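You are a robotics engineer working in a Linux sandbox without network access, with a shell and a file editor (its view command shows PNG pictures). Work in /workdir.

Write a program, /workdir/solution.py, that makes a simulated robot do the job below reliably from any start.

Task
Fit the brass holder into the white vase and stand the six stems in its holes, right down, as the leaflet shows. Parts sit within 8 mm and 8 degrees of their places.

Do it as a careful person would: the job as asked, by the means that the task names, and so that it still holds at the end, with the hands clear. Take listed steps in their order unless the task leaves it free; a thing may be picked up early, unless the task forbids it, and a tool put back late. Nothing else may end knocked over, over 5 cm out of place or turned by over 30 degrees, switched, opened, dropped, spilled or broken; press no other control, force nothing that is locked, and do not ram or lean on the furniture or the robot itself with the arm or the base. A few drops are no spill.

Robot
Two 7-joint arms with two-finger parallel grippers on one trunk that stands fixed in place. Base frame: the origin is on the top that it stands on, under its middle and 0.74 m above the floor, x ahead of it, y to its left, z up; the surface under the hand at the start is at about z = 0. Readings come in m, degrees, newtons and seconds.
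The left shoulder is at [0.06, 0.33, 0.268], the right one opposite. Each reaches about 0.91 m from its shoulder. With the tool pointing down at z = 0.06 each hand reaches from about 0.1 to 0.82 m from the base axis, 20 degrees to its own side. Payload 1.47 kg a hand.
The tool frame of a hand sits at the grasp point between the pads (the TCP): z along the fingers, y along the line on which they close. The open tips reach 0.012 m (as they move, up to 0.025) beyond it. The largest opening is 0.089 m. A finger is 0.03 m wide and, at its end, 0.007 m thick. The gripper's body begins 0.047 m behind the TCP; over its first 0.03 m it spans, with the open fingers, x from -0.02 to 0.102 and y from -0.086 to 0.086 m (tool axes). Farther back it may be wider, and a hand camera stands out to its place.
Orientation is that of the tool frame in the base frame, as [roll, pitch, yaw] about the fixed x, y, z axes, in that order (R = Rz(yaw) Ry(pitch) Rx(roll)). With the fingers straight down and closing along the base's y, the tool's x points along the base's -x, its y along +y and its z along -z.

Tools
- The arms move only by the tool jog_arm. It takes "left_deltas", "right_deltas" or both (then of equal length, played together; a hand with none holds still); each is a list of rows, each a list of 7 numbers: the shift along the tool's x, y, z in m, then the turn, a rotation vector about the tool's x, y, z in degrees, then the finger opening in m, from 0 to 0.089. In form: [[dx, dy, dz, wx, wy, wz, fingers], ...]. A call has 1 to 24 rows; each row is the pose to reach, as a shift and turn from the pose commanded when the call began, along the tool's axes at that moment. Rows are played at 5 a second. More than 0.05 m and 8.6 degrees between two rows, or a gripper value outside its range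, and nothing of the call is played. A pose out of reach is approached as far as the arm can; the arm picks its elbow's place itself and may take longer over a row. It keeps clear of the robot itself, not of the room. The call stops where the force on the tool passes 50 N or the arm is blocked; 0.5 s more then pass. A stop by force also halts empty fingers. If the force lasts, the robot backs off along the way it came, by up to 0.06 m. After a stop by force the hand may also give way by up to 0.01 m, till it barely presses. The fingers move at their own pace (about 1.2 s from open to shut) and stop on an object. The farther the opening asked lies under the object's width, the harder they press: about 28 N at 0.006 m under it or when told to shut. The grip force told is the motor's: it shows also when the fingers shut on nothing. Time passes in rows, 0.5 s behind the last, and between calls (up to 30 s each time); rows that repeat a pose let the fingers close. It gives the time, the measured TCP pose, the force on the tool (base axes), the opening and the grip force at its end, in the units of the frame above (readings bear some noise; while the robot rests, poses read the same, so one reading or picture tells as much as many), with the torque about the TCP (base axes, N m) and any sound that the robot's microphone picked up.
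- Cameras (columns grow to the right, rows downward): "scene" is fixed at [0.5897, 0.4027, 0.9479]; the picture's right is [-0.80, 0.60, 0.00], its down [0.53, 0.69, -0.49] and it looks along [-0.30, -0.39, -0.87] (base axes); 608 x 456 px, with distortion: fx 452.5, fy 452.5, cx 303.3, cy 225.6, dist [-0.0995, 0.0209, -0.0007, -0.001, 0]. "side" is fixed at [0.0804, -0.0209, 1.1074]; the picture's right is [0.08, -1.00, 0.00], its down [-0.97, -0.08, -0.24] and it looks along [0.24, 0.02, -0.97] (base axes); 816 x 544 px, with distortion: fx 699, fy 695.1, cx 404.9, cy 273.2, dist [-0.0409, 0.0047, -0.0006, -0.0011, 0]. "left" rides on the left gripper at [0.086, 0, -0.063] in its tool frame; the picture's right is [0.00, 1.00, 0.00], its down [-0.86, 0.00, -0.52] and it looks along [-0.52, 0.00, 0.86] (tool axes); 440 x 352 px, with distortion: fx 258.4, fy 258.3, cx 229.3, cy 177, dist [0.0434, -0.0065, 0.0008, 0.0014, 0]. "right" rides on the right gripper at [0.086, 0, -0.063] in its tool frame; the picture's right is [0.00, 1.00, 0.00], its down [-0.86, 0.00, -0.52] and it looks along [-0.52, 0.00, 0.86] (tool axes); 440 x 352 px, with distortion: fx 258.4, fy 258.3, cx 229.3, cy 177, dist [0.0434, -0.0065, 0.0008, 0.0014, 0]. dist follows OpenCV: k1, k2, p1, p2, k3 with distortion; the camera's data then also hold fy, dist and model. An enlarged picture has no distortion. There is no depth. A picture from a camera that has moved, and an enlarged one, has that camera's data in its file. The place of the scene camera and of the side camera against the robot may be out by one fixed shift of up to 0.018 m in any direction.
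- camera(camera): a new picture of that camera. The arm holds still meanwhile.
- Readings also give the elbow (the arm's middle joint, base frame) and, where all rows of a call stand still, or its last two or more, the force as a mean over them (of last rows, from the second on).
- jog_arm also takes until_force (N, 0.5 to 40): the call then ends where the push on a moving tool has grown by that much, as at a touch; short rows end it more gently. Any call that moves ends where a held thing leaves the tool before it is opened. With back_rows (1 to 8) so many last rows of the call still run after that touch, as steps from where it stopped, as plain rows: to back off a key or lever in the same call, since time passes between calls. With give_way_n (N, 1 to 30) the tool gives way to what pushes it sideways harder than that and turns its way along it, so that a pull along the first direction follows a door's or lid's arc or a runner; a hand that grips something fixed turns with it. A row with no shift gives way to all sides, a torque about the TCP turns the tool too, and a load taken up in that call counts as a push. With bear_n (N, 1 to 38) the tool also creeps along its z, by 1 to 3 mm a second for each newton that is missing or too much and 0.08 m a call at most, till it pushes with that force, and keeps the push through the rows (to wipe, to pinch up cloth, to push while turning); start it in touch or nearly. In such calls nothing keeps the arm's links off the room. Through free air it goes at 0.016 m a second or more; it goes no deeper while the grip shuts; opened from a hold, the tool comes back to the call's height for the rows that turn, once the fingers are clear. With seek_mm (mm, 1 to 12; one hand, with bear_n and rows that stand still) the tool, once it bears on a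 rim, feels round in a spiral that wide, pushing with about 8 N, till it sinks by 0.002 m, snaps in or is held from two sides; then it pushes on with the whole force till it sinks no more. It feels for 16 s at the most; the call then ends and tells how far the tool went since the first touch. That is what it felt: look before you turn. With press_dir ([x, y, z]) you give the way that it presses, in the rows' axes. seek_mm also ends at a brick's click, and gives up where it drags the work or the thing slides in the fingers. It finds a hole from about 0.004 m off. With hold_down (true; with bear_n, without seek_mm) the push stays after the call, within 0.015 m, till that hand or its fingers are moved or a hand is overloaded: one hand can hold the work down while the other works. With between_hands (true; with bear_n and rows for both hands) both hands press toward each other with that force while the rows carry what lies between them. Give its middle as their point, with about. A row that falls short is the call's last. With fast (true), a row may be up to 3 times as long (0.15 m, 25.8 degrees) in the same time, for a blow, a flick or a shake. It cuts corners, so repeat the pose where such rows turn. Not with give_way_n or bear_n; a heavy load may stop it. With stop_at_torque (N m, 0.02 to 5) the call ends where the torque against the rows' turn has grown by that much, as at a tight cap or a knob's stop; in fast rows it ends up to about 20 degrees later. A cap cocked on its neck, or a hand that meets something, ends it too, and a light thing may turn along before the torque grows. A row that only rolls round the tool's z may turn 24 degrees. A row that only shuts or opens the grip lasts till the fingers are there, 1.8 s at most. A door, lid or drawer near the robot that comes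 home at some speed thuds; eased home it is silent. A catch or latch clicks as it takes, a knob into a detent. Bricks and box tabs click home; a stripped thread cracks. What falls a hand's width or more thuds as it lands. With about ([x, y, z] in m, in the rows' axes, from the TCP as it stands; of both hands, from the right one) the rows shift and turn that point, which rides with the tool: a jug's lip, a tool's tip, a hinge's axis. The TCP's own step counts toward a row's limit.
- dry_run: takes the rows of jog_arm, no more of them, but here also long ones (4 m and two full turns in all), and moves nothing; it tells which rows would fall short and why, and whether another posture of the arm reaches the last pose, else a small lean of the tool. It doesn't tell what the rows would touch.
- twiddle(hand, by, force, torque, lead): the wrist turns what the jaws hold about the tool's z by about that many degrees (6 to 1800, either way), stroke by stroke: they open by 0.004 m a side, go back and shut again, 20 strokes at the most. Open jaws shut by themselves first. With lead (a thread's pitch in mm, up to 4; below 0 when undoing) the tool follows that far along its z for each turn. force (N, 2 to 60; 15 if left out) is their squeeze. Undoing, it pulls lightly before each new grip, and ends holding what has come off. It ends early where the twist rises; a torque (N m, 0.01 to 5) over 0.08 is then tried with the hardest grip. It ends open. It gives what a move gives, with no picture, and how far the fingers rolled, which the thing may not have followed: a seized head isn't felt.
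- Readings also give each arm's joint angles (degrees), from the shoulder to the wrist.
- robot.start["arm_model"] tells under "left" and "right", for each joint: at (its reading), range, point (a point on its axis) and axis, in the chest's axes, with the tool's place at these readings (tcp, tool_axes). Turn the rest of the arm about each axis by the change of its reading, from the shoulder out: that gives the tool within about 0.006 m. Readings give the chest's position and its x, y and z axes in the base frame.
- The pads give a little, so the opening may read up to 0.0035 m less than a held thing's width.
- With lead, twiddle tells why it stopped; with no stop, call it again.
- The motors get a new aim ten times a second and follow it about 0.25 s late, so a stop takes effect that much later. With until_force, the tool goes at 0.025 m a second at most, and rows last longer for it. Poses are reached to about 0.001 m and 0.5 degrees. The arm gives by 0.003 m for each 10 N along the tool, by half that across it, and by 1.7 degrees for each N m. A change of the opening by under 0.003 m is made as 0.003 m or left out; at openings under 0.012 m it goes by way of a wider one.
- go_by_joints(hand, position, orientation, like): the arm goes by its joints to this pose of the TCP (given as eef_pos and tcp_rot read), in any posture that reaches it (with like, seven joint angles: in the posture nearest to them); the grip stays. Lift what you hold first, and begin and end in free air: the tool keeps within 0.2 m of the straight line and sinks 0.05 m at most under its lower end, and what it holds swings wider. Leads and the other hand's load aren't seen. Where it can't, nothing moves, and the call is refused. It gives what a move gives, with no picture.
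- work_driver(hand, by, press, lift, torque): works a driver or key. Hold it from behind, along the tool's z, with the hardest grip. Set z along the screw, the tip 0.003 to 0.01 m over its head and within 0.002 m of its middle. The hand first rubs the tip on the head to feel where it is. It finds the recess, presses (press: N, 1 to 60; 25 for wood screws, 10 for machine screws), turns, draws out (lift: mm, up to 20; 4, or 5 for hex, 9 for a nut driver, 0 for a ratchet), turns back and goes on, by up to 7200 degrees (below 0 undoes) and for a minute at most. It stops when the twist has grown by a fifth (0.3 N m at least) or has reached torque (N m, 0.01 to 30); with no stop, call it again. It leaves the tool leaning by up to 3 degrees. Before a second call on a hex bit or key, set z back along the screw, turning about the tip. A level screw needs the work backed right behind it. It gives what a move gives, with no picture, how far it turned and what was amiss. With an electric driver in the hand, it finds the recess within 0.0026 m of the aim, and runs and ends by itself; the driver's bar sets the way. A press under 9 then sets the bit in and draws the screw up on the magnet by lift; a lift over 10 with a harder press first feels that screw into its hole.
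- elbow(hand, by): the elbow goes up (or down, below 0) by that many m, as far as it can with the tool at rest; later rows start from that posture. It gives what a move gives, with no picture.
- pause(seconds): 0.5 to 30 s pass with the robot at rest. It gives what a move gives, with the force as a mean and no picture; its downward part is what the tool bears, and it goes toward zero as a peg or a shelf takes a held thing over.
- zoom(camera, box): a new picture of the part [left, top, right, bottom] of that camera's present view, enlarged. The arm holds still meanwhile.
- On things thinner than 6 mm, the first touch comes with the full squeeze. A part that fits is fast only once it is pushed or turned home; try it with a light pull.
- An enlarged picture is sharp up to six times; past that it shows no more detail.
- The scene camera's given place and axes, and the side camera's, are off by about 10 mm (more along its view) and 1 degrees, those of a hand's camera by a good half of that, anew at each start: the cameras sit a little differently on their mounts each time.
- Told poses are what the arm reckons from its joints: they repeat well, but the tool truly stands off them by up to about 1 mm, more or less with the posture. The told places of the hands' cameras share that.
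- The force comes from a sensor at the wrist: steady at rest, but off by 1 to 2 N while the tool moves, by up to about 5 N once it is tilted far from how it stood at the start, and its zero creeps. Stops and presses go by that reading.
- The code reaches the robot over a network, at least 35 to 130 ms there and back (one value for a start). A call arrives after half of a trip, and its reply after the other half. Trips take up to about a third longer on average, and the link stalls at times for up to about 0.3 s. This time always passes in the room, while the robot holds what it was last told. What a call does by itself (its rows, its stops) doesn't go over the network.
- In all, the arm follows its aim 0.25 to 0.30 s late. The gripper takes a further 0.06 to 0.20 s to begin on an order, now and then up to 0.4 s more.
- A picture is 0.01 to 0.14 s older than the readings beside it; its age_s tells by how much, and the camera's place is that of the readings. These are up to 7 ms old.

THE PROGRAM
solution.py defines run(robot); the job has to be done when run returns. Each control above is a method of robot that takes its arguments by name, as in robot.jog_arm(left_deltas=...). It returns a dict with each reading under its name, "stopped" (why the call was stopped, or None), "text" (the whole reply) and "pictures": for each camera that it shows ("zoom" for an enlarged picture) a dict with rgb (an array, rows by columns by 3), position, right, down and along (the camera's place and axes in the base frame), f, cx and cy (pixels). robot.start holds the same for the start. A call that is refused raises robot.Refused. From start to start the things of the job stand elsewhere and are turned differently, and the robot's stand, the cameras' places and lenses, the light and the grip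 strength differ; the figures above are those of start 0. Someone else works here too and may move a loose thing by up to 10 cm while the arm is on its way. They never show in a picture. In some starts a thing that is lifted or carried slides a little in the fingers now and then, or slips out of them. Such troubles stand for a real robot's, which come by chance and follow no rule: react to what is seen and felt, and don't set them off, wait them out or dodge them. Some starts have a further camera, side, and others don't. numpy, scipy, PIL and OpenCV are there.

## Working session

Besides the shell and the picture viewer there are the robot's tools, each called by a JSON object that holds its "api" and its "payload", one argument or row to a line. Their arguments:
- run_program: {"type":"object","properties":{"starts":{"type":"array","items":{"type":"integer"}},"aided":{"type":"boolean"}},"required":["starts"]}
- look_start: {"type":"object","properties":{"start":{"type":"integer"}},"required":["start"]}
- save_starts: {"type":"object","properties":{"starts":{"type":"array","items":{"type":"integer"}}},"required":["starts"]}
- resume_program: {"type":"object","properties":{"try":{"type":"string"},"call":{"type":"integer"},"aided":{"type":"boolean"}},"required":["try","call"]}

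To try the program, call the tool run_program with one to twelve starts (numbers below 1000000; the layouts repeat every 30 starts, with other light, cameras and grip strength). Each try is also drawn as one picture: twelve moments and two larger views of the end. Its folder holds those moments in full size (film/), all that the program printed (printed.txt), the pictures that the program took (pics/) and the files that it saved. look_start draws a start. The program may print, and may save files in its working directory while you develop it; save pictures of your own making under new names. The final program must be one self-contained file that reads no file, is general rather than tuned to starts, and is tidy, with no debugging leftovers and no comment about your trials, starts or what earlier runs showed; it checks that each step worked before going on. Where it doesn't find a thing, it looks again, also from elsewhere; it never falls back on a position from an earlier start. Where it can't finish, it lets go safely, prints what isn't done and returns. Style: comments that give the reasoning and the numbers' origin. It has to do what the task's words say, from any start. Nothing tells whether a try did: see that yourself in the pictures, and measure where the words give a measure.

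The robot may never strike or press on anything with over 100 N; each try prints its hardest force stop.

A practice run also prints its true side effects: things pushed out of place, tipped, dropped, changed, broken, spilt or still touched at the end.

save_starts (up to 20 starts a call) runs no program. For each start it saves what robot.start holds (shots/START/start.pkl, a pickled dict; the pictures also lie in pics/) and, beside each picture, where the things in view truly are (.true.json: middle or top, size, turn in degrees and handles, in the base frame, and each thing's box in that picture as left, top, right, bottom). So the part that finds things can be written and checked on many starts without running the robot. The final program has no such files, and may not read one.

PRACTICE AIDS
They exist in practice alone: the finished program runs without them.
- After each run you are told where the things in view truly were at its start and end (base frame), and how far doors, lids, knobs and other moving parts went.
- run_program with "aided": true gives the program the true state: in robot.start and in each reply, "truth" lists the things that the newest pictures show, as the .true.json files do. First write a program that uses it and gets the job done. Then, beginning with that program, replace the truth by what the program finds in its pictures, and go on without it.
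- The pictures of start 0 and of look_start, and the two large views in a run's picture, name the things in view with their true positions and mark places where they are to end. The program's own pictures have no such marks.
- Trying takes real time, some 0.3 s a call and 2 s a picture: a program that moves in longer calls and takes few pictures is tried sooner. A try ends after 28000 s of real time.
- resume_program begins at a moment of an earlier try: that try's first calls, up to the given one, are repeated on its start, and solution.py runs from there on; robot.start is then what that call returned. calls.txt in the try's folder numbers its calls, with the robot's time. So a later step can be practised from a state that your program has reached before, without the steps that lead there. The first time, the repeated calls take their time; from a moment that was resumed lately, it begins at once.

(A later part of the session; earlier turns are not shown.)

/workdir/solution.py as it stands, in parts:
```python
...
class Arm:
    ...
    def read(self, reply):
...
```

```bash
cd /workdir && sed -n 1130,1481p solution.py
```

```text
            if holder is not None:
                # A holder that stands higher than the vase's rim hides the vase.
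                self.vase = vase if vase is not None else level(holder, VASE[2]) if holder[2, 3] > VASE[2] else None
                self.note_holder(holder, 0.01)
                if self.seated:
                    self.inspect()
            elif not self.seated:
                self.holder, self.vase = None, vase
            self.lying = self.find_stems(views)
            self.furnish()
            if holder is not None and self.vase is not None and len(self.lying) + len(self.standing) == 6:
                break
            tipped = self.find_tipped_holder(new) if self.holder is None and self.vase is not None else None
            if tipped is not None:
                self.right_holder(tipped)
                raise Trouble("the holder had fallen on its side")
        if self.holder is None or self.vase is None:
            raise Trouble("the holder or the vase was not found")

    def stands(self, view, k):
        """Whether a stalk rises from the hole; its first 0.02 m show against the plate."""
        _, contrast = stalk_near([view], hole_pose(self.holder, k) @ pose(0.003 * UP), 0.02, 0.004)
        return contrast > 0.04

    def inspect(self):
        """Look at the holder from its side: is it right down in the vase, and in which holes do stalks stand?

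        The camera stands 0.2 m beside and above it, clear of the stems; 0.004 m is half of what the task allows."""
        beside = frame((0.2, 0, 0.19), (-0.2, 0, -0.18), (0, -1, 0)) @ inverse(MOUNT)
        ways = [[level(self.holder, SEATED) @ spun(UP, yaw) @ beside] for yaw in (90, -90, 70, -70, 110, -110)]
        hand = min(self.hands, key=lambda hand: cheapest(hand, ways) + 2 * (not hand.other.parked()))
        hand.other.park()
        hand.travel(ways)
        view = hand.look(self.holder[:3, 3], 2)
        H, support = fit([view], holder_outline, self.holder, [0.004, 0.004, 0.004, 0.02, 0.03, 0.03])
        if support < 0.7:
            raise Trouble("the holder is not where it was")
        self.note_holder(H, 0.004)
        self.standing = {k: kind for kind, holes in PAIRS.items() for k in holes if self.stands(view, k)}
        self.furnish()

    def use(self, hand, opening):
        """Clear the way for a hand and set its fingers."""
        hand.other.park()
        if abs(hand.opening - opening) > 0.003:
            hand.jog(grip=opening)

    # The holder

    def right_holder(self, H):
        """Stand a holder that lies on its side on the table by the vase, as far as can be from the stems' boards."""
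        self.note_holder(H, 0)
        ways = tipped_ways(H)
        hand = min(self.hands, key=lambda hand: cheapest(hand, ways, close=("holder",), tips=finger_balls(WIDE)))
        self.use(hand, WIDE)
        _, grasp, lifted = ways[hand.travel(ways, close=("holder",))]
        hand.move(back(grasp, 0.04))
        if hand.jog(grasp, step=0.01, until_force=6):
            hand.rise(0.08)
            raise Trouble("the holder is not between the fingers")
        hand.take(H, HOLDER_BALLS, HEIGHT)
        self.holder = None
        self.furnish()
        hand.move(lifted)
        places = [level(self.vase, HEIGHT) @ pose(reach * heading(way), turn(UP, yaw))
                  for reach in (0.12, 0.17) for way in range(0, 360, 30) for yaw in range(0, 180, 30)]
        room = self.room.gap(carried(np.array(places), HOLDER_BALLS), -1)
        best = np.argsort(-room)[:8].repeat(2)
        ways = [righting_way(places[i] @ spun(UP, 180 * n), inverse(hand.held)) for n, i in enumerate(best)]
        way = ways[hand.travel(ways, 50 * (room.max() - room[best]), close=(), tips=finger_balls(HEIGHT + 0.01))]
        hand.move(way[1])
        hand.jog(way[2], step=0.004, until_force=4)
        hand.release(HEIGHT + 0.01)
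        # It weighs under 2 N, so a push of 8 N means that something is in its way.
        for T in way[3:-1]:
            if hand.jog(T, step=0.005, until_force=8):
                break
        hand.rise(0.07)

    def take_holder(self):
        """Grip and lift the holder with the hand that gets best to both it and the vase; returns that hand."""
        costs = [cheapest(hand, holder_ways(self.holder), close=("holder", "vase"), tips=finger_balls(WIDE))
                 + cheapest(hand, vase_ways(self.vase), close=("holder", "vase"), tips=finger_balls(PLATE[1]))
                 for hand in self.hands]
        hand = self.hands[np.argmin(costs)]
        self.use(hand, WIDE)
        ways = holder_ways(self.holder)
        way = ways[hand.travel(ways, close=("holder", "vase"))]
        views = [hand.look()]
        hand.move(way[1], rest=1)
        views.append(hand.look())
        H, support = fit(views, holder_outline, self.holder, [0.004] * 3 + [0.06, 0.08, 0.04])
        if support < 0.7:
            raise Trouble("the holder is not where it was")
        grasp = H @ inverse(self.holder) @ way[2]
        hand.move(back(grasp, 0.04))
        met = hand.jog(grasp, step=0.01, until_force=6)
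        # Someone may have moved it since the look.
        H, support = fit([hand.look()], holder_outline, H, [0.003] * 3 + [0.02] * 3)
        if met or support < 0.8:
            hand.rise(0.08)
            raise Trouble("the holder is not between the fingers")
        hand.take(H, HOLDER_BALLS, PLATE[1])
        self.holder = None
        self.furnish()
        hand.rise(0.1)
        return hand

    def see_held_holder(self, hand):
        """It may slide or tip between the pads; returns the picture."""
        view = hand.look()
        H, support = fit([view], holder_outline, hand.tool @ hand.held, [0.005, 0.001, 0.005, 0.04, 0.1, 0.02])
        if support < 0.8:
            hand.jog()
            raise Trouble("the holder does not show between the fingers")
        hand.held = inverse(hand.tool) @ H
        hand.load = carried(hand.held, HOLDER_BALLS)
        return view

    def lower_holder(self, hand):
        """One try at putting the plug into the vase; tells if it went in.

        The plug has under a millimetre of play. So it goes in tilted, one corner first and well clear of the
        walls, nudges the vase into line with that corner, and only then comes level and goes down."""
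        seat = facing(level(self.vase, SEATED), hand.tool @ hand.held)
        # The corner's edge 0.005 m over the plug's bottom is kept level with the rim; the other corners are 0.003 m over it.
        corner = np.array([PLUG[0] / 2, PLUG[1] / 2, 0.005 - HEIGHT])
        tilt = turn((0, 1, 0), 3.2) @ turn((1, 0, 0), -12)

        def at(aside, height, axes):
            return seat @ pose((*(corner[:2] + aside), height - PLATE[2]), axes) @ pose(-corner)

        hand.move(at(-0.003, 0.02, tilt) @ inverse(hand.held), rest=1)
        self.see_held_holder(hand)
        # The corner enters without a touch, and the vase slides at about 4 N; more means that the plug is on the rim.
        for T, force in (at(-0.003, 0, tilt), 4), (at(0.002, 0, tilt), 12), (at(0.0025, 0, np.eye(3)), 12):
            if hand.carry(T, step=0.003, until_force=force):
                return False
        # The fingertips meet the rim a few millimetres before the plate does. With no touch, no vase is there.
        touched = hand.carry(at(0.002, -PLUG[2], np.eye(3)), step=0.004, until_force=8)
        self.see_held_holder(hand)
        H = hand.tool @ hand.held
        return touched and H[2, 3] < SEATED + 0.012 and H[2, 2] > np.cos(np.radians(3))

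    def fit_holder(self):
        hand = self.take_holder()
        for _ in range(3):
            self.see_held_holder(hand)
            ways = vase_ways(self.vase)
            way = ways[hand.travel(ways, close=("vase",))]
            views = [self.see_held_holder(hand)]
            hand.move(way[1], rest=1)
            views.append(self.see_held_holder(hand))
            V, support = fit(views, vase_outline, self.vase, [0.004, 0.004, 0.001, 0.002, 0.002, 0.04])
            if support < 0.7:
                raise Trouble("the vase is not where it was")
            self.vase = level(V, VASE[2])
            self.furnish()
            hand.move(way[2])
            if self.lower_holder(hand):
                break
            hand.jog(shifted(hand.aim, 0.07 * UP))
        else:
            raise Trouble("the holder does not go into the vase")
        self.holder = level(hand.tool @ hand.held, SEATED)
        # Ease the fingertips off the rim before they open, so that they do not drag the vase.
        hand.rise(0.0015)
        hand.release(0.072)
        hand.rise(0.1)
        self.inspect()
        if not self.seated:
            raise Trouble("the holder does not sit right down")

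    # The stems

    def choose(self, kind):
        """The hand, stem, hole and lean to go on with, so that the other stem of the kind gets a good way too.

        A lean of 40 degrees is best for sight and room; others are weighed if it is awkward or has failed."""
        stems = [stem for stem in self.lying if stem.kind == kind]
        holes = [k for k in PAIRS[kind] if k not in self.standing]
        options = []
        for lean in (40, 30, 45):
            grasp = stem_grasp(lean)
            tips = np.r_[finger_balls(AJAR), carried(inverse(grasp), stem_balls(kind))]
            for hand in self.hands:
                picks = [cheapest(hand, *pick_ways(stem.pose, grasp), close=(stem,), tips=finger_balls(AJAR)) for stem in stems]
                for k in holes if min(picks) < 99 else ():
                    # Reckon with the other hole of the pair being filled first.
                    self.room.things[5 - k] = standing_balls(self.holder, 5 - k, kind)
                    place = cheapest(hand, *place_ways(self.holder, k, grasp), close=("vase",), tips=tips)
                    self.furnish()
                    options += [(pick + place + 0.15 * abs(lean - 40) + 3 * self.attempts[hand, k, lean], hand, stem, k, lean)
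                                for stem, pick in zip(stems, picks)]
            plans = [plan for plan in itertools.combinations(options, len(stems))
                     if len({step[2] for step in plan}) == len({step[3] for step in plan}) == len(stems)]
            best = min(plans, key=lambda plan: sum(step[0] for step in plan), default=())
            if best and max(step[0] for step in best) < 11:
                break
        if not options:
            raise Trouble(f"no hand reaches the {kind} stem")
        return min(best or options, key=lambda step: step[0] + 2 * (not step[1].other.parked()))[1:]

    def take_stem(self, hand, stem, grasp):
        """Place the stalk by two close pictures, and by two more if it lies far from where it was thought; then lift it."""
        self.use(hand, AJAR)
        for _ in range(3):
            ways, extra = pick_ways(stem.pose, grasp)
            way = ways[hand.travel(ways, extra, close=(stem,))]
            middle = apply(stem.pose, 0.035 * UP)
            views = [hand.look(middle, 1.5)]
            hand.move(way[1], rest=1)
            views.append(hand.look(middle, 1.5))
            S, contrast = stalk_near(views, stem.pose @ pose(0.03 * UP), 0.07, 0.022)
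            # The sprigs differ by 0.065 m in length, so a foot within 0.03 m also bears out the kind.
            S = foot_in(views, back(S, 0.03), 0.03, 0.05)
            if S is None or contrast < 0.06:
                raise Trouble(f"the {stem.kind} stem is not where it was")
            S, _ = stalk_near(views, S, 0.1, 0.003)
            goal = frame(S[:3, 3], S[:3, 2], UP) @ inverse(stem.pose) @ way[3]
            stem.pose = frame(S[:3, 3], S[:3, 2], UP)
            self.furnish()
            if distance(goal, way[3]) < 0.012:
                break
        hand.move(shifted(goal, 0.05 * UP))
        hand.move(shifted(goal, 0.025 * UP))
        if hand.jog(goal, step=0.005, rest=1, until_force=3):
            # A stem off its rests is taken with the fingers' corners; they come forward by 0.002 m as they close.
            hand.rise(0.003)
        hand.take(stem.pose, stem_balls(stem.kind), 2 * STALK)
        # The pads have centred the stalk between them.
        hand.held = frame(hand.held[:3, 3] * (1, 0, 1), hand.held[:3, 2] * (1, 0, 1), -UP)
        self.lying.remove(stem)
        self.furnish()
        hand.rise(0.09)
        if not self.see_foot(hand, hand.look((hand.tool @ hand.held)[:3, 3], 2)):
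            raise Trouble(f"the {stem.kind} stem's foot is not where it should be in the hand")

    def see_foot(self, hand, view):
        """The stem may slide between the pads. Notes where its foot is now, and tells if that showed."""
        S, contrast = stalk_near([view], hand.tool @ hand.held @ pose(0.012 * UP), 0.03, 0.004)
        S = foot_in([view], back(S, 0.012), 0.014)
        if S is None or contrast < 0.06:
            return False
        hand.held = pose(apply(inverse(hand.tool), S[:3, 3]), hand.held[:3, :3])
        return True

    def see_seated_holder(self, view, spread):
        """The holder's pose as this view has it, so that the camera's errors are the same for the hole and the foot."""
        H, support = fit([view], holder_outline, self.holder, [spread, spread, 0.001, 0.004, 0.004, 7 * spread], 3 * spread)
        if support < 0.7:
            raise Trouble("the vase is not where it was")
        self.holder = level(H, SEATED)
        self.furnish()
        return H

    def push_stem(self, hand, k, side):
        """Look at the foot and its hole in one picture, and push; tells how deep the foot was when it met something."""
        over = hole_pose(self.holder, k, side) @ pose(0.012 * UP)
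        hand.move(over @ inverse(hand.held), rest=1)
        view = hand.look(over[:3, 3], 2)
        hole = hole_pose(self.see_seated_holder(view, 0.0015), k, side)
        self.see_foot(hand, view)
        hand.carry(hole @ pose(0.005 * UP))
        # A stem slides in freely; it is aimed past the bore's bottom, so that only a touch ends the push.
        hand.carry(back(hole, HOLES[k][2] + 0.007), step=0.004, until_force=7)
        foot = apply(inverse(hole), (hand.tool @ hand.held)[:3, 3])
        return -foot[2]

    def stand_stem(self, hand, kind, k):
        """The hand's camera lies in the plane between the pads, so it cannot tell how a stem has
        slid or tipped in that plane: only on which line of sight the foot is. Touch tells the rest."""
        ways, extra = place_ways(self.holder, k, inverse(hand.held))
        side = SIDES[hand.travel(ways, extra, close=("vase",))]
        self.see_seated_holder(hand.look(), 0.004)
        # After a miss the foot may have been on the plate or a little way down the countersink.
        sinkings, tippings = itertools.cycle((0.001, 0, 0.0025)), itertools.cycle((-3, 6, -9, 6))
        for _ in range(7):
            depth = self.push_stem(hand, k, side)
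            # Within about half of the 0.008 m that the task allows, the touch was the bore's bottom.
            if abs(depth - HOLES[k][2]) < 0.0045:
                break
            eye, foot = (hand.tool @ hand.mount)[:3, 3], (hand.tool @ hand.held)[:3, 3]
            hand.jog(shifted(hand.aim, (0.012 + depth) * hole_pose(self.holder, k)[:3, 2]))
            if 0.015 < depth < HOLES[k][2]:
                # It binds in the bore, which takes about 3 degrees of slant: try other slants.
                hand.held = hand.held @ spun((0, 1, 0), next(tippings))
            else:
                # The foot is where its line of sight meets the plate, and the stem has tipped about the pads.
                along = np.clip((SEATED - next(sinkings) - foot[2]) / min(unit(foot - eye)[2], -0.2), -0.012, 0.012)
                foot = hand.held[:3, 3] + along * unit(hand.held[:3, 3] - hand.mount[:3, 3])
                hand.held = frame(foot, apply(hand.held, GRIPPED * UP) - foot, -UP)
        else:
            hand.jog(back(hand.aim, 0.05))
            raise Trouble(f"the {kind} stem does not go down into its hole")
        hand.release(AJAR)
        self.standing[k] = kind
        self.furnish()
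        hand.move(back(hand.aim, 0.06))
        if not self.stands(hand.look(hole_pose(self.holder, k)[:3, 3], 2), k):
            raise Trouble(f"the {kind} stem did not stay in its hole")

    # The whole

    def proceed(self):
        self.survey()
        if not self.seated:
            self.fit_holder()
        for kind in PAIRS:
            while any(stem.kind == kind for stem in self.lying):
                hand, stem, k, lean = self.choose(kind)
                self.attempts[hand, k, lean] += 1
                self.take_stem(hand, stem, stem_grasp(lean))
                self.stand_stem(hand, kind, k)
        self.inspect()
        if self.undone():
            raise Trouble("the last look shows that " + " and ".join(self.undone()))

    def succeeds(self, step):
        try:
            step()
        except (Trouble, self.robot.Refused) as trouble:
            print(f"Trouble: {trouble}.")
            self.troubles[str(trouble), len(self.undone())] += 1
            return False
        return True

    def work(self):
        """After a trouble, what is held is set down, and the job goes on from a new look at the table."""
        for hand in self.hands:
            hand.calibrate()
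        self.find_leaflet([hand.view(hand.lens) for hand in self.hands])
        for _ in range(12):
            done = all(self.succeeds(step) for step in (self.left.put_back, self.right.put_back, self.proceed))
            # The same trouble for the fourth time at the same stage will not go away.
            if done or max(self.troubles.values()) == 4:
                break
        # Done or not, the hands end empty and clear of the vase.
        for hand in sorted(self.hands, key=lambda hand: -len(hand.load)):
            for step in (hand.put_back, hand.set_down, hand.park):
                self.succeeds(step)

    def undone(self):
        return ["the holder is not in the vase"] * (not self.seated) + [
            f"hole {k + 1} has no {kind} stem" for kind, holes in PAIRS.items() for k in holes if k not in self.standing]


def run(robot):
    job = Job(robot)
    job.work()
    undone = job.undone()
    print("Not done: " + "; ".join(undone) + "." if undone else "The holder is in the vase and the six stems stand in it.")
```

```bash
cd /workdir && awk 'length>128{print FILENAME": "FNR": "length}' solution.py; python -m pyflakes solution.py 2>&1 | head; grep -n -i -E "debug|dev|trial|start [0-9]|earlier|run [0-9]|print\(|open\(|pickle" solution.py; python - <<'E'
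import ast,re
src=open('solution.py').read()
t=ast.parse(src)
names=[n.name for n in ast.walk(t) if isinstance(n,(ast.FunctionDef,ast.ClassDef))]+[x.id for n in t.body if isinstance(n,ast.Assign) for x in n.targets if isinstance(x,ast.Name)]
for n in names:
    if len(re.findall(r'\b'+n+r'\b',src))<2: print('unused',n)
for f in ast.walk(t):
    if isinstance(f,ast.FunctionDef):
        st={n.id for n in ast.walk(f) if isinstance(n,ast.Name) and isinstance(n.ctx,ast.Store)}
        ld={n.id for n in ast.walk(f) if isinstance(n,ast.Name) and isinstance(n.ctx,ast.Load)}
        u=st-ld-{'_'}
        a={x.arg for x in f.args.args}-ld-{'self'}
        if u or a: print(f.name,u,a)
E
```

```text
python3.13: No module named pyflakes
1452:            print(f"Trouble: {trouble}.")
1481:    print("Not done: " + "; ".join(undone) + "." if undone else "The holder is in the vase and the six stems stand in it.")
unused run
finger_outline set() {'_eye'}
```

{"api": "run_program", "payload": {
  "starts": [181,182,183,184,185,186,187,188,189,190,191,192]
}}

```text
start 181: the program ran to its end; ended at 276 s after 213 calls; force stops 0; side effects: none; picture: runs/029_start181/film.png
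truly, at the start (base frame, m): white vase middle [0.436, -0.191, 0.043], turned -1.0 degrees; brass stem holder middle [0.333, -0.547, 0.032], turned 30.0 degrees; yellow drumstick flower middle [0.283, 0.337, 0.036], turned -77.0 degrees; long eucalyptus sprig middle [0.329, 0.28, 0.036], turned -77.0 degrees; short eucalyptus sprig middle [0.315, 0.195, 0.036], turned -77.0 degrees; yellow drumstick flower middle [0.33, 0.132, 0.036], turned -77.0 degrees; long eucalyptus sprig middle [0.358, -0.319, 0.036], turned -97.0 degrees; short eucalyptus sprig middle [0.315, -0.399, 0.036], turned -97.0 degrees; vase leaflet middle [0.644, -0.128, 0.133], turned -90.0 degrees; vase parts board middle [0.337, 0.246, 0.02], turned -77.0 degrees; vase fittings board middle [0.346, -0.418, 0.02], turned -97.0 degrees
truly, at the end (base frame, m): white vase middle [0.438, -0.19, 0.043], turned -1.0 degrees; brass stem holder middle [0.438, -0.19, 0.076], turned -1.0 degrees; yellow drumstick flower middle [0.499, -0.192, 0.156], turned -179.0 degrees; long eucalyptus sprig middle [0.466, -0.191, 0.193], turned 166.0 degrees; short eucalyptus sprig middle [0.534, -0.192, 0.147], turned -163.0 degrees; yellow drumstick flower middle [0.377, -0.19, 0.156], turned -136.0 degrees; long eucalyptus sprig middle [0.41, -0.19, 0.193], turned -179.0 degrees; short eucalyptus sprig middle [0.342, -0.189, 0.147], turned -175.0 degrees; vase fittings board middle [0.346, -0.418, 0.02], turned -97.0 degrees
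The holder is in the vase and the six stems stand in it.

start 182: the program ran to its end; ended at 251 s after 198 calls; force stops 0; side effects: none; picture: runs/029_start182/film.png
truly, at the start (base frame, m): white vase middle [0.425, -0.174, 0.043], turned 172.0 degrees; brass stem holder middle [0.305, -0.555, 0.031], turned 130.0 degrees; yellow drumstick flower middle [0.288, 0.278, 0.036], turned -80.0 degrees; long eucalyptus sprig middle [0.331, 0.22, 0.036], turned -80.0 degrees; short eucalyptus sprig middle [0.313, 0.135, 0.036], turned -80.0 degrees; yellow drumstick flower middle [0.325, 0.071, 0.036], turned -80.0 degrees; long eucalyptus sprig middle [0.347, -0.314, 0.036], turned -91.0 degrees; short eucalyptus sprig middle [0.313, -0.398, 0.036], turned -91.0 degrees; vase leaflet middle [0.645, -0.139, 0.133], turned -90.0 degrees; vase parts board middle [0.337, 0.185, 0.02], turned -80.0 degrees; vase fittings board middle [0.345, -0.414, 0.02], turned -91.0 degrees
truly, at the end (base frame, m): white vase middle [0.424, -0.174, 0.043], turned 172.0 degrees; brass stem holder middle [0.424, -0.174, 0.076], turned 172.0 degrees; yellow drumstick flower middle [0.484, -0.183, 0.156], turned 176.0 degrees; long eucalyptus sprig middle [0.451, -0.179, 0.193], turned 175.0 degrees; short eucalyptus sprig middle [0.519, -0.188, 0.147], turned -3.0 degrees; yellow drumstick flower middle [0.363, -0.165, 0.156], turned 179.0 degrees; long eucalyptus sprig middle [0.396, -0.17, 0.193], turned 155.0 degrees; short eucalyptus sprig middle [0.329, -0.16, 0.147], turned -171.0 degrees; vase fittings board middle [0.345, -0.414, 0.02], turned -91.0 degrees
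The holder is in the vase and the six stems stand in it.

start 183: the program ran to its end; ended at 255 s after 193 calls; force stops 0; side effects: none; picture: runs/029_start183/film.png
truly, at the start (base frame, m): white vase middle [0.375, -0.073, 0.043], turned -41.0 degrees; brass stem holder middle [0.346, -0.469, 0.032], turned 151.0 degrees; yellow drumstick flower middle [0.281, 0.344, 0.036], turned -85.0 degrees; long eucalyptus sprig middle [0.319, 0.282, 0.036], turned -85.0 degrees; short eucalyptus sprig middle [0.293, 0.199, 0.036], turned -85.0 degrees; yellow drumstick flower middle [0.299, 0.134, 0.036], turned -85.0 degrees; long eucalyptus sprig middle [0.345, -0.292, 0.036], turned -100.0 degrees; short eucalyptus sprig middle [0.298, -0.37, 0.036], turned -100.0 degrees; vase parts board middle [0.322, 0.247, 0.02], turned -85.0 degrees; vase leaflet middle [0.634, -0.105, 0.133], turned -94.0 degrees; vase fittings board middle [0.328, -0.391, 0.02], turned -100.0 degrees
truly, at the end (base frame, m): white vase middle [0.374, -0.073, 0.043], turned -41.0 degrees; brass stem holder middle [0.374, -0.073, 0.076], turned 139.0 degrees; yellow drumstick flower middle [0.328, -0.033, 0.156], turned 143.0 degrees; long eucalyptus sprig middle [0.352, -0.056, 0.193], turned 143.0 degrees; short eucalyptus sprig middle [0.301, -0.011, 0.147], turned 143.0 degrees; yellow drumstick flower middle [0.42, -0.113, 0.156], turned 142.0 degrees; long eucalyptus sprig middle [0.396, -0.09, 0.193], turned -7.0 degrees; short eucalyptus sprig middle [0.447, -0.135, 0.147], turned -39.0 degrees; vase fittings board middle [0.328, -0.391, 0.02], turned -100.0 degrees
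The holder is in the vase and the six stems stand in it.

start 184: the program ran to its end; ended at 234 s after 185 calls; force stops 0; side effects: none; picture: runs/029_start184/film.png
truly, at the start (base frame, m): white vase middle [0.349, -0.07, 0.043], turned 128.0 degrees; brass stem holder middle [0.322, -0.521, 0.032], turned 13.0 degrees; yellow drumstick flower middle [0.296, 0.328, 0.036], turned -87.0 degrees; long eucalyptus sprig middle [0.331, 0.265, 0.036], turned -87.0 degrees; short eucalyptus sprig middle [0.303, 0.184, 0.036], turned -87.0 degrees; yellow drumstick flower middle [0.307, 0.119, 0.036], turned -87.0 degrees; long eucalyptus sprig middle [0.319, -0.336, 0.036], turned -77.0 degrees; short eucalyptus sprig middle [0.307, -0.427, 0.036], turned -77.0 degrees; vase parts board middle [0.333, 0.23, 0.02], turned -87.0 degrees; vase leaflet middle [0.631, -0.061, 0.133], turned -90.0 degrees
truly, at the end (base frame, m): white vase middle [0.347, -0.069, 0.043], turned 128.0 degrees; brass stem holder middle [0.346, -0.069, 0.076], turned 128.0 degrees; yellow drumstick flower middle [0.309, -0.022, 0.156], turned 124.0 degrees; long eucalyptus sprig middle [0.33, -0.047, 0.193], turned 132.0 degrees; short eucalyptus sprig middle [0.288, 0.006, 0.147], turned 108.0 degrees; yellow drumstick flower middle [0.383, -0.118, 0.156], turned 128.0 degrees; long eucalyptus sprig middle [0.363, -0.091, 0.193], turned -3.0 degrees; short eucalyptus sprig middle [0.405, -0.145, 0.147], turned -35.0 degrees; vase fittings board middle [0.343, -0.434, 0.02], turned -77.0 degrees
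The holder is in the vase and the six stems stand in it.

start 185: the program ran to its end; ended at 266 s after 196 calls; force stops 0; side effects: none; picture: runs/029_start185/film.png
truly, at the start (base frame, m): white vase middle [0.326, -0.085, 0.043], turned 165.0 degrees; brass stem holder middle [0.317, -0.489, 0.032], turned -22.0 degrees; yellow drumstick flower middle [0.288, 0.353, 0.036], turned -88.0 degrees; long eucalyptus sprig middle [0.322, 0.289, 0.036], turned -88.0 degrees; short eucalyptus sprig middle [0.292, 0.208, 0.036], turned -88.0 degrees; yellow drumstick flower middle [0.294, 0.143, 0.036], turned -88.0 degrees; long eucalyptus sprig middle [0.34, -0.28, 0.036], turned -87.0 degrees; short eucalyptus sprig middle [0.312, -0.366, 0.036], turned -87.0 degrees; vase parts board middle [0.324, 0.254, 0.02], turned -88.0 degrees; vase leaflet middle [0.596, 0.008, 0.133], turned -90.0 degrees; vase fittings board middle [0.346, -0.38, 0.02], turned -87.0 degrees
truly, at the end (base frame, m): white vase middle [0.325, -0.086, 0.043], turned 165.0 degrees; brass stem holder middle [0.325, -0.086, 0.076], turned -15.0 degrees; yellow drumstick flower middle [0.383, -0.102, 0.156], turned 152.0 degrees; long eucalyptus sprig middle [0.35, -0.097, 0.193], turned 144.0 degrees; short eucalyptus sprig middle [0.417, -0.112, 0.147], turned 151.0 degrees; yellow drumstick flower middle [0.265, -0.073, 0.156], turned 151.0 degrees; long eucalyptus sprig middle [0.298, -0.078, 0.193], turned 177.0 degrees; short eucalyptus sprig middle [0.232, -0.061, 0.147], turned 141.0 degrees; vase fittings board middle [0.346, -0.379, 0.02], turned -87.0 degrees
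The holder is in the vase and the six stems stand in it.

start 186: the program ran to its end; ended at 244 s after 196 calls; force stops 0; side effects: none; picture: runs/029_start186/film.png
truly, at the start (base frame, m): white vase middle [0.356, -0.166, 0.043], turned -28.0 degrees; brass stem holder middle [0.302, -0.532, 0.032], turned 154.0 degrees; yellow drumstick flower middle [0.347, 0.343, 0.036], turned -92.0 degrees; long eucalyptus sprig middle [0.377, 0.277, 0.036], turned -92.0 degrees; short eucalyptus sprig middle [0.342, 0.198, 0.036], turned -92.0 degrees; yellow drumstick flower middle [0.34, 0.133, 0.036], turned -92.0 degrees; long eucalyptus sprig middle [0.331, -0.326, 0.036], turned -84.0 degrees; short eucalyptus sprig middle [0.308, -0.414, 0.036], turned -84.0 degrees; vase parts board middle [0.376, 0.242, 0.02], turned -92.0 degrees; vase leaflet middle [0.631, -0.168, 0.133], turned -93.0 degrees; vase fittings board middle [0.342, -0.425, 0.02], turned -84.0 degrees
truly, at the end (base frame, m): white vase middle [0.355, -0.167, 0.043], turned -28.0 degrees; brass stem holder middle [0.355, -0.167, 0.076], turned 152.0 degrees; yellow drumstick flower middle [0.3, -0.139, 0.156], turned 149.0 degrees; long eucalyptus sprig middle [0.33, -0.155, 0.193], turned 153.0 degrees; short eucalyptus sprig middle [0.27, -0.122, 0.147], turned 137.0 degrees; yellow drumstick flower middle [0.409, -0.195, 0.156], turned 155.0 degrees; long eucalyptus sprig middle [0.38, -0.179, 0.193], turned -14.0 degrees; short eucalyptus sprig middle [0.44, -0.211, 0.147], turned -44.0 degrees; vase fittings board middle [0.342, -0.425, 0.02], turned -84.0 degrees
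The holder is in the vase and the six stems stand in it.

start 187: the program ran to its end; ended at 257 s after 209 calls; force stops 0; side effects: none; picture: runs/029_start187/film.png
truly, at the start (base frame, m): white vase middle [0.312, -0.105, 0.043], turned 86.0 degrees; brass stem holder middle [0.298, -0.526, 0.032], turned -115.0 degrees; yellow drumstick flower middle [0.286, 0.34, 0.036], turned -78.0 degrees; long eucalyptus sprig middle [0.331, 0.284, 0.036], turned -78.0 degrees; short eucalyptus sprig middle [0.316, 0.199, 0.036], turned -78.0 degrees; yellow drumstick flower middle [0.33, 0.135, 0.036], turned -78.0 degrees; long eucalyptus sprig middle [0.366, -0.317, 0.036], turned -106.0 degrees; short eucalyptus sprig middle [0.311, -0.39, 0.036], turned -106.0 degrees; vase parts board middle [0.339, 0.25, 0.02], turned -78.0 degrees; vase leaflet middle [0.651, -0.104, 0.133], turned -90.0 degrees; vase fittings board middle [0.338, -0.413, 0.02], turned -106.0 degrees
truly, at the end (base frame, m): white vase middle [0.31, -0.103, 0.043], turned 86.0 degrees; brass stem holder middle [0.31, -0.103, 0.076], turned -94.0 degrees; yellow drumstick flower middle [0.314, -0.042, 0.156], turned 107.0 degrees; long eucalyptus sprig middle [0.31, -0.075, 0.193], turned -92.0 degrees; short eucalyptus sprig middle [0.317, -0.007, 0.147], turned 100.0 degrees; yellow drumstick flower middle [0.307, -0.164, 0.156], turned 88.0 degrees; long eucalyptus sprig middle [0.308, -0.131, 0.193], turned -105.0 degrees; short eucalyptus sprig middle [0.304, -0.199, 0.147], turned 73.0 degrees; vase fittings board middle [0.338, -0.413, 0.02], turned -106.0 degrees
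The holder is in the vase and the six stems stand in it.

start 188: the program ran to its end; ended at 269 s after 195 calls; force stops 0; side effects: none; picture: runs/029_start188/film.png
truly, at the start (base frame, m): white vase middle [0.429, -0.111, 0.043], turned -161.0 degrees; brass stem holder middle [0.322, -0.478, 0.032], turned 9.0 degrees; yellow drumstick flower middle [0.254, 0.269, 0.036], turned -80.0 degrees; long eucalyptus sprig middle [0.298, 0.211, 0.036], turned -80.0 degrees; short eucalyptus sprig middle [0.28, 0.126, 0.036], turned -80.0 degrees; yellow drumstick flower middle [0.292, 0.063, 0.036], turned -80.0 degrees; long eucalyptus sprig middle [0.333, -0.294, 0.036], turned -81.0 degrees; short eucalyptus sprig middle [0.314, -0.383, 0.036], turned -81.0 degrees; vase parts board middle [0.304, 0.177, 0.02], turned -80.0 degrees; vase leaflet middle [0.646, -0.147, 0.133], turned -88.0 degrees; vase fittings board middle [0.349, -0.393, 0.02], turned -81.0 degrees
truly, at the end (base frame, m): white vase middle [0.43, -0.11, 0.043], turned -161.0 degrees; brass stem holder middle [0.43, -0.111, 0.076], turned 19.0 degrees; yellow drumstick flower middle [0.488, -0.091, 0.156], turned 147.0 degrees; long eucalyptus sprig middle [0.456, -0.101, 0.193], turned -178.0 degrees; short eucalyptus sprig middle [0.521, -0.08, 0.147], turned -167.0 degrees; yellow drumstick flower middle [0.372, -0.13, 0.156], turned -144.0 degrees; long eucalyptus sprig middle [0.404, -0.118, 0.193], turned 41.0 degrees; short eucalyptus sprig middle [0.339, -0.141, 0.147], turned -157.0 degrees; vase fittings board middle [0.349, -0.393, 0.02], turned -81.0 degrees
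The holder is in the vase and the six stems stand in it.

start 189: the program ran to its end; ended at 314 s after 228 calls; force stops 0; side effects: none; picture: runs/029_start189/film.png
truly, at the start (base frame, m): white vase middle [0.448, -0.147, 0.043], turned 58.0 degrees; brass stem holder middle [0.353, -0.563, 0.03], turned -142.0 degrees; yellow drumstick flower middle [0.28, 0.286, 0.036], turned -91.0 degrees; long eucalyptus sprig middle [0.311, 0.22, 0.036], turned -91.0 degrees; short eucalyptus sprig middle [0.277, 0.141, 0.036], turned -91.0 degrees; yellow drumstick flower middle [0.276, 0.076, 0.036], turned -91.0 degrees; long eucalyptus sprig middle [0.317, -0.316, 0.036], turned -86.0 degrees; short eucalyptus sprig middle [0.29, -0.403, 0.036], turned -86.0 degrees; vase parts board middle [0.311, 0.185, 0.02], turned -91.0 degrees; vase leaflet middle [0.637, -0.063, 0.133], turned -91.0 degrees; vase fittings board middle [0.323, -0.416, 0.02], turned -86.0 degrees
truly, at the end (base frame, m): white vase middle [0.449, -0.148, 0.043], turned 58.0 degrees; brass stem holder middle [0.448, -0.148, 0.076], turned 58.0 degrees; yellow drumstick flower middle [0.416, -0.2, 0.156], turned -118.0 degrees; long eucalyptus sprig middle [0.432, -0.17, 0.193], turned -119.0 degrees; short eucalyptus sprig middle [0.397, -0.229, 0.147], turned 70.0 degrees; yellow drumstick flower middle [0.481, -0.096, 0.156], turned -110.0 degrees; long eucalyptus sprig middle [0.465, -0.126, 0.193], turned -119.0 degrees; short eucalyptus sprig middle [0.5, -0.067, 0.147], turned -137.0 degrees; vase fittings board middle [0.323, -0.416, 0.02], turned -86.0 degrees
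Trouble: the holder is not between the fingers.
The holder is in the vase and the six stems stand in it.

start 190: the program ran to its end; ended at 255 s after 194 calls; force stops 0; side effects: none; picture: runs/029_start190/film.png
truly, at the start (base frame, m): white vase middle [0.354, -0.25, 0.043], turned 166.0 degrees; brass stem holder middle [0.401, -0.572, 0.032], turned -41.0 degrees; yellow drumstick flower middle [0.246, 0.232, 0.036], turned -71.0 degrees; long eucalyptus sprig middle [0.298, 0.181, 0.036], turned -71.0 degrees; short eucalyptus sprig middle [0.293, 0.095, 0.036], turned -71.0 degrees; yellow drumstick flower middle [0.315, 0.033, 0.036], turned -71.0 degrees; long eucalyptus sprig middle [0.365, -0.38, 0.036], turned -103.0 degrees; short eucalyptus sprig middle [0.315, -0.456, 0.036], turned -103.0 degrees; vase fittings board middle [0.344, -0.478, 0.02], turned -103.0 degrees; vase leaflet middle [0.64, -0.253, 0.133], turned -91.0 degrees; vase parts board middle [0.31, 0.148, 0.02], turned -71.0 degrees
truly, at the end (base frame, m): white vase middle [0.353, -0.25, 0.043], turned 166.0 degrees; brass stem holder middle [0.353, -0.25, 0.076], turned -14.0 degrees; yellow drumstick flower middle [0.294, -0.235, 0.156], turned -160.0 degrees; long eucalyptus sprig middle [0.38, -0.256, 0.193], turned 164.0 degrees; short eucalyptus sprig middle [0.26, -0.226, 0.147], turned 170.0 degrees; yellow drumstick flower middle [0.412, -0.265, 0.156], turned 174.0 degrees; long eucalyptus sprig middle [0.327, -0.239, 0.193], turned 172.0 degrees; short eucalyptus sprig middle [0.446, -0.274, 0.147], turned -170.0 degrees; vase fittings board middle [0.344, -0.478, 0.02], turned -103.0 degrees
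The holder is in the vase and the six stems stand in it.

start 191: the program ran to its end; ended at 268 s after 201 calls; force stops 0; side effects: none; picture: runs/029_start191/film.png
truly, at the start (base frame, m): white vase middle [0.304, -0.024, 0.043], turned -165.0 degrees; brass stem holder middle [0.359, -0.524, 0.032], turned 74.0 degrees; yellow drumstick flower middle [0.294, 0.32, 0.036], turned -81.0 degrees; long eucalyptus sprig middle [0.336, 0.261, 0.036], turned -81.0 degrees; short eucalyptus sprig middle [0.317, 0.177, 0.036], turned -81.0 degrees; yellow drumstick flower middle [0.327, 0.113, 0.036], turned -81.0 degrees; long eucalyptus sprig middle [0.328, -0.286, 0.036], turned -87.0 degrees; short eucalyptus sprig middle [0.301, -0.373, 0.036], turned -87.0 degrees; vase parts board middle [0.342, 0.227, 0.02], turned -81.0 degrees; vase leaflet middle [0.64, -0.051, 0.133], turned -92.0 degrees; vase fittings board middle [0.334, -0.386, 0.02], turned -87.0 degrees
truly, at the end (base frame, m): white vase middle [0.304, -0.025, 0.043], turned -165.0 degrees; brass stem holder middle [0.304, -0.025, 0.076], turned -165.0 degrees; yellow drumstick flower middle [0.246, -0.042, 0.156], turned 14.0 degrees; long eucalyptus sprig middle [0.331, -0.018, 0.193], turned 147.0 degrees; short eucalyptus sprig middle [0.397, 0.0, 0.147], turned 160.0 degrees; yellow drumstick flower middle [0.363, -0.009, 0.156], turned 161.0 degrees; long eucalyptus sprig middle [0.277, -0.029, 0.193], turned -176.0 degrees; short eucalyptus sprig middle [0.212, -0.051, 0.147], turned 35.0 degrees; vase fittings board middle [0.334, -0.386, 0.02], turned -87.0 degrees
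The holder is in the vase and the six stems stand in it.

start 192: the program ran to its end; ended at 263 s after 199 calls; force stops 0; side effects: none; picture: runs/029_start192/film.png
truly, at the start (base frame, m): white vase middle [0.432, -0.052, 0.043], turned 154.0 degrees; brass stem holder middle [0.316, -0.478, 0.032], turned -74.0 degrees; yellow drumstick flower middle [0.297, 0.317, 0.036], turned -88.0 degrees; long eucalyptus sprig middle [0.331, 0.253, 0.036], turned -88.0 degrees; short eucalyptus sprig middle [0.302, 0.172, 0.036], turned -88.0 degrees; yellow drumstick flower middle [0.305, 0.107, 0.036], turned -88.0 degrees; long eucalyptus sprig middle [0.355, -0.272, 0.036], turned -108.0 degrees; short eucalyptus sprig middle [0.298, -0.343, 0.036], turned -108.0 degrees; vase parts board middle [0.333, 0.218, 0.02], turned -88.0 degrees; vase leaflet middle [0.645, -0.091, 0.133], turned -89.0 degrees; vase fittings board middle [0.325, -0.367, 0.02], turned -108.0 degrees
truly, at the end (base frame, m): white vase middle [0.43, -0.052, 0.043], turned 154.0 degrees; brass stem holder middle [0.43, -0.052, 0.076], turned -27.0 degrees; yellow drumstick flower middle [0.375, -0.025, 0.156], turned 176.0 degrees; long eucalyptus sprig middle [0.405, -0.04, 0.193], turned 155.0 degrees; short eucalyptus sprig middle [0.344, -0.01, 0.147], turned 166.0 degrees; yellow drumstick flower middle [0.485, -0.079, 0.156], turned 153.0 degrees; long eucalyptus sprig middle [0.456, -0.062, 0.193], turned 6.0 degrees; short eucalyptus sprig middle [0.515, -0.096, 0.147], turned -46.0 degrees; vase fittings board middle [0.325, -0.367, 0.02], turned -108.0 degrees
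The holder is in the vase and the six stems stand in it.
```

View /workdir/runs/029_start189/film.png

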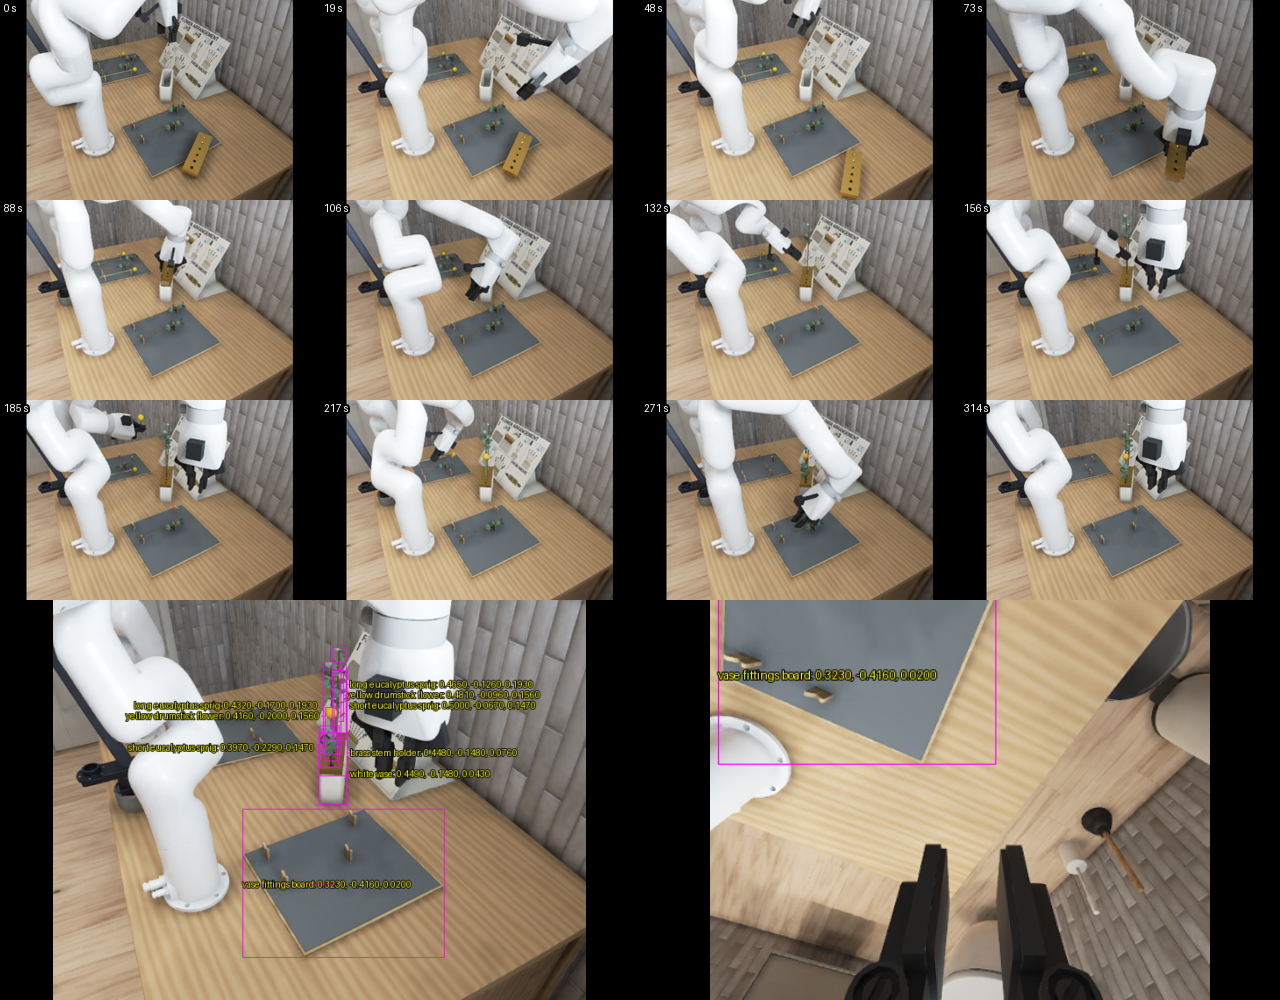

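```bash
cd /workdir && cp solution.py tmp/final_v1.py && ls runs/029_start189 && sed -n 1,60p runs/029_start189/calls.txt | cut -c1-170
```

```text
calls.txt
film
film.png
pics
printed.txt
solution.py
1 0.1 s camera
2 0.2 s zoom
3 0.4 s zoom
4 0.5 s camera
5 0.7 s zoom
6 0.8 s zoom
7 3.3 s go_by_joints
8 5.4 s go_by_joints
9 6.9 s go_by_joints
10 7.0 s camera
11 9.1 s go_by_joints
12 9.3 s camera
13 12.0 s go_by_joints
14 14.9 s go_by_joints
15 15.0 s camera
16 16.7 s go_by_joints
17 16.8 s camera
18 19.0 s go_by_joints
19 19.1 s camera
20 28.6 s jog_arm
21 31.1 s go_by_joints
22 31.2 s camera
23 32.5 s jog_arm
24 32.6 s camera
25 34.0 s jog_arm
26 36.1 s jog_arm
27 36.2 s camera
28 37.5 s jog_arm
29 39.0 s go_by_joints
30 41.0 s go_by_joints
31 41.1 s camera
32 42.5 s go_by_joints
33 42.6 s camera
34 44.3 s go_by_joints
35 45.8 s jog_arm
36 48.1 s go_by_joints
37 48.3 s camera
38 49.9 s go_by_joints
39 50.1 s camera
40 52.3 s go_by_joints
41 52.4 s camera
42 61.5 s jog_arm
43 63.8 s go_by_joints
44 63.9 s camera
45 65.3 s jog_arm
46 65.5 s camera
47 66.9 s jog_arm
48 69.1 s jog_arm
49 69.3 s camera
50 71.3 s jog_arm
51 72.8 s jog_arm
52 72.9 s camera
53 75.3 s go_by_joints
54 77.8 s go_by_joints
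55 80.3 s go_by_joints
56 80.5 s camera
57 82.8 s jog_arm
58 82.9 s camera
59 84.4 s jog_arm
60 85.7 s jog_arm
```

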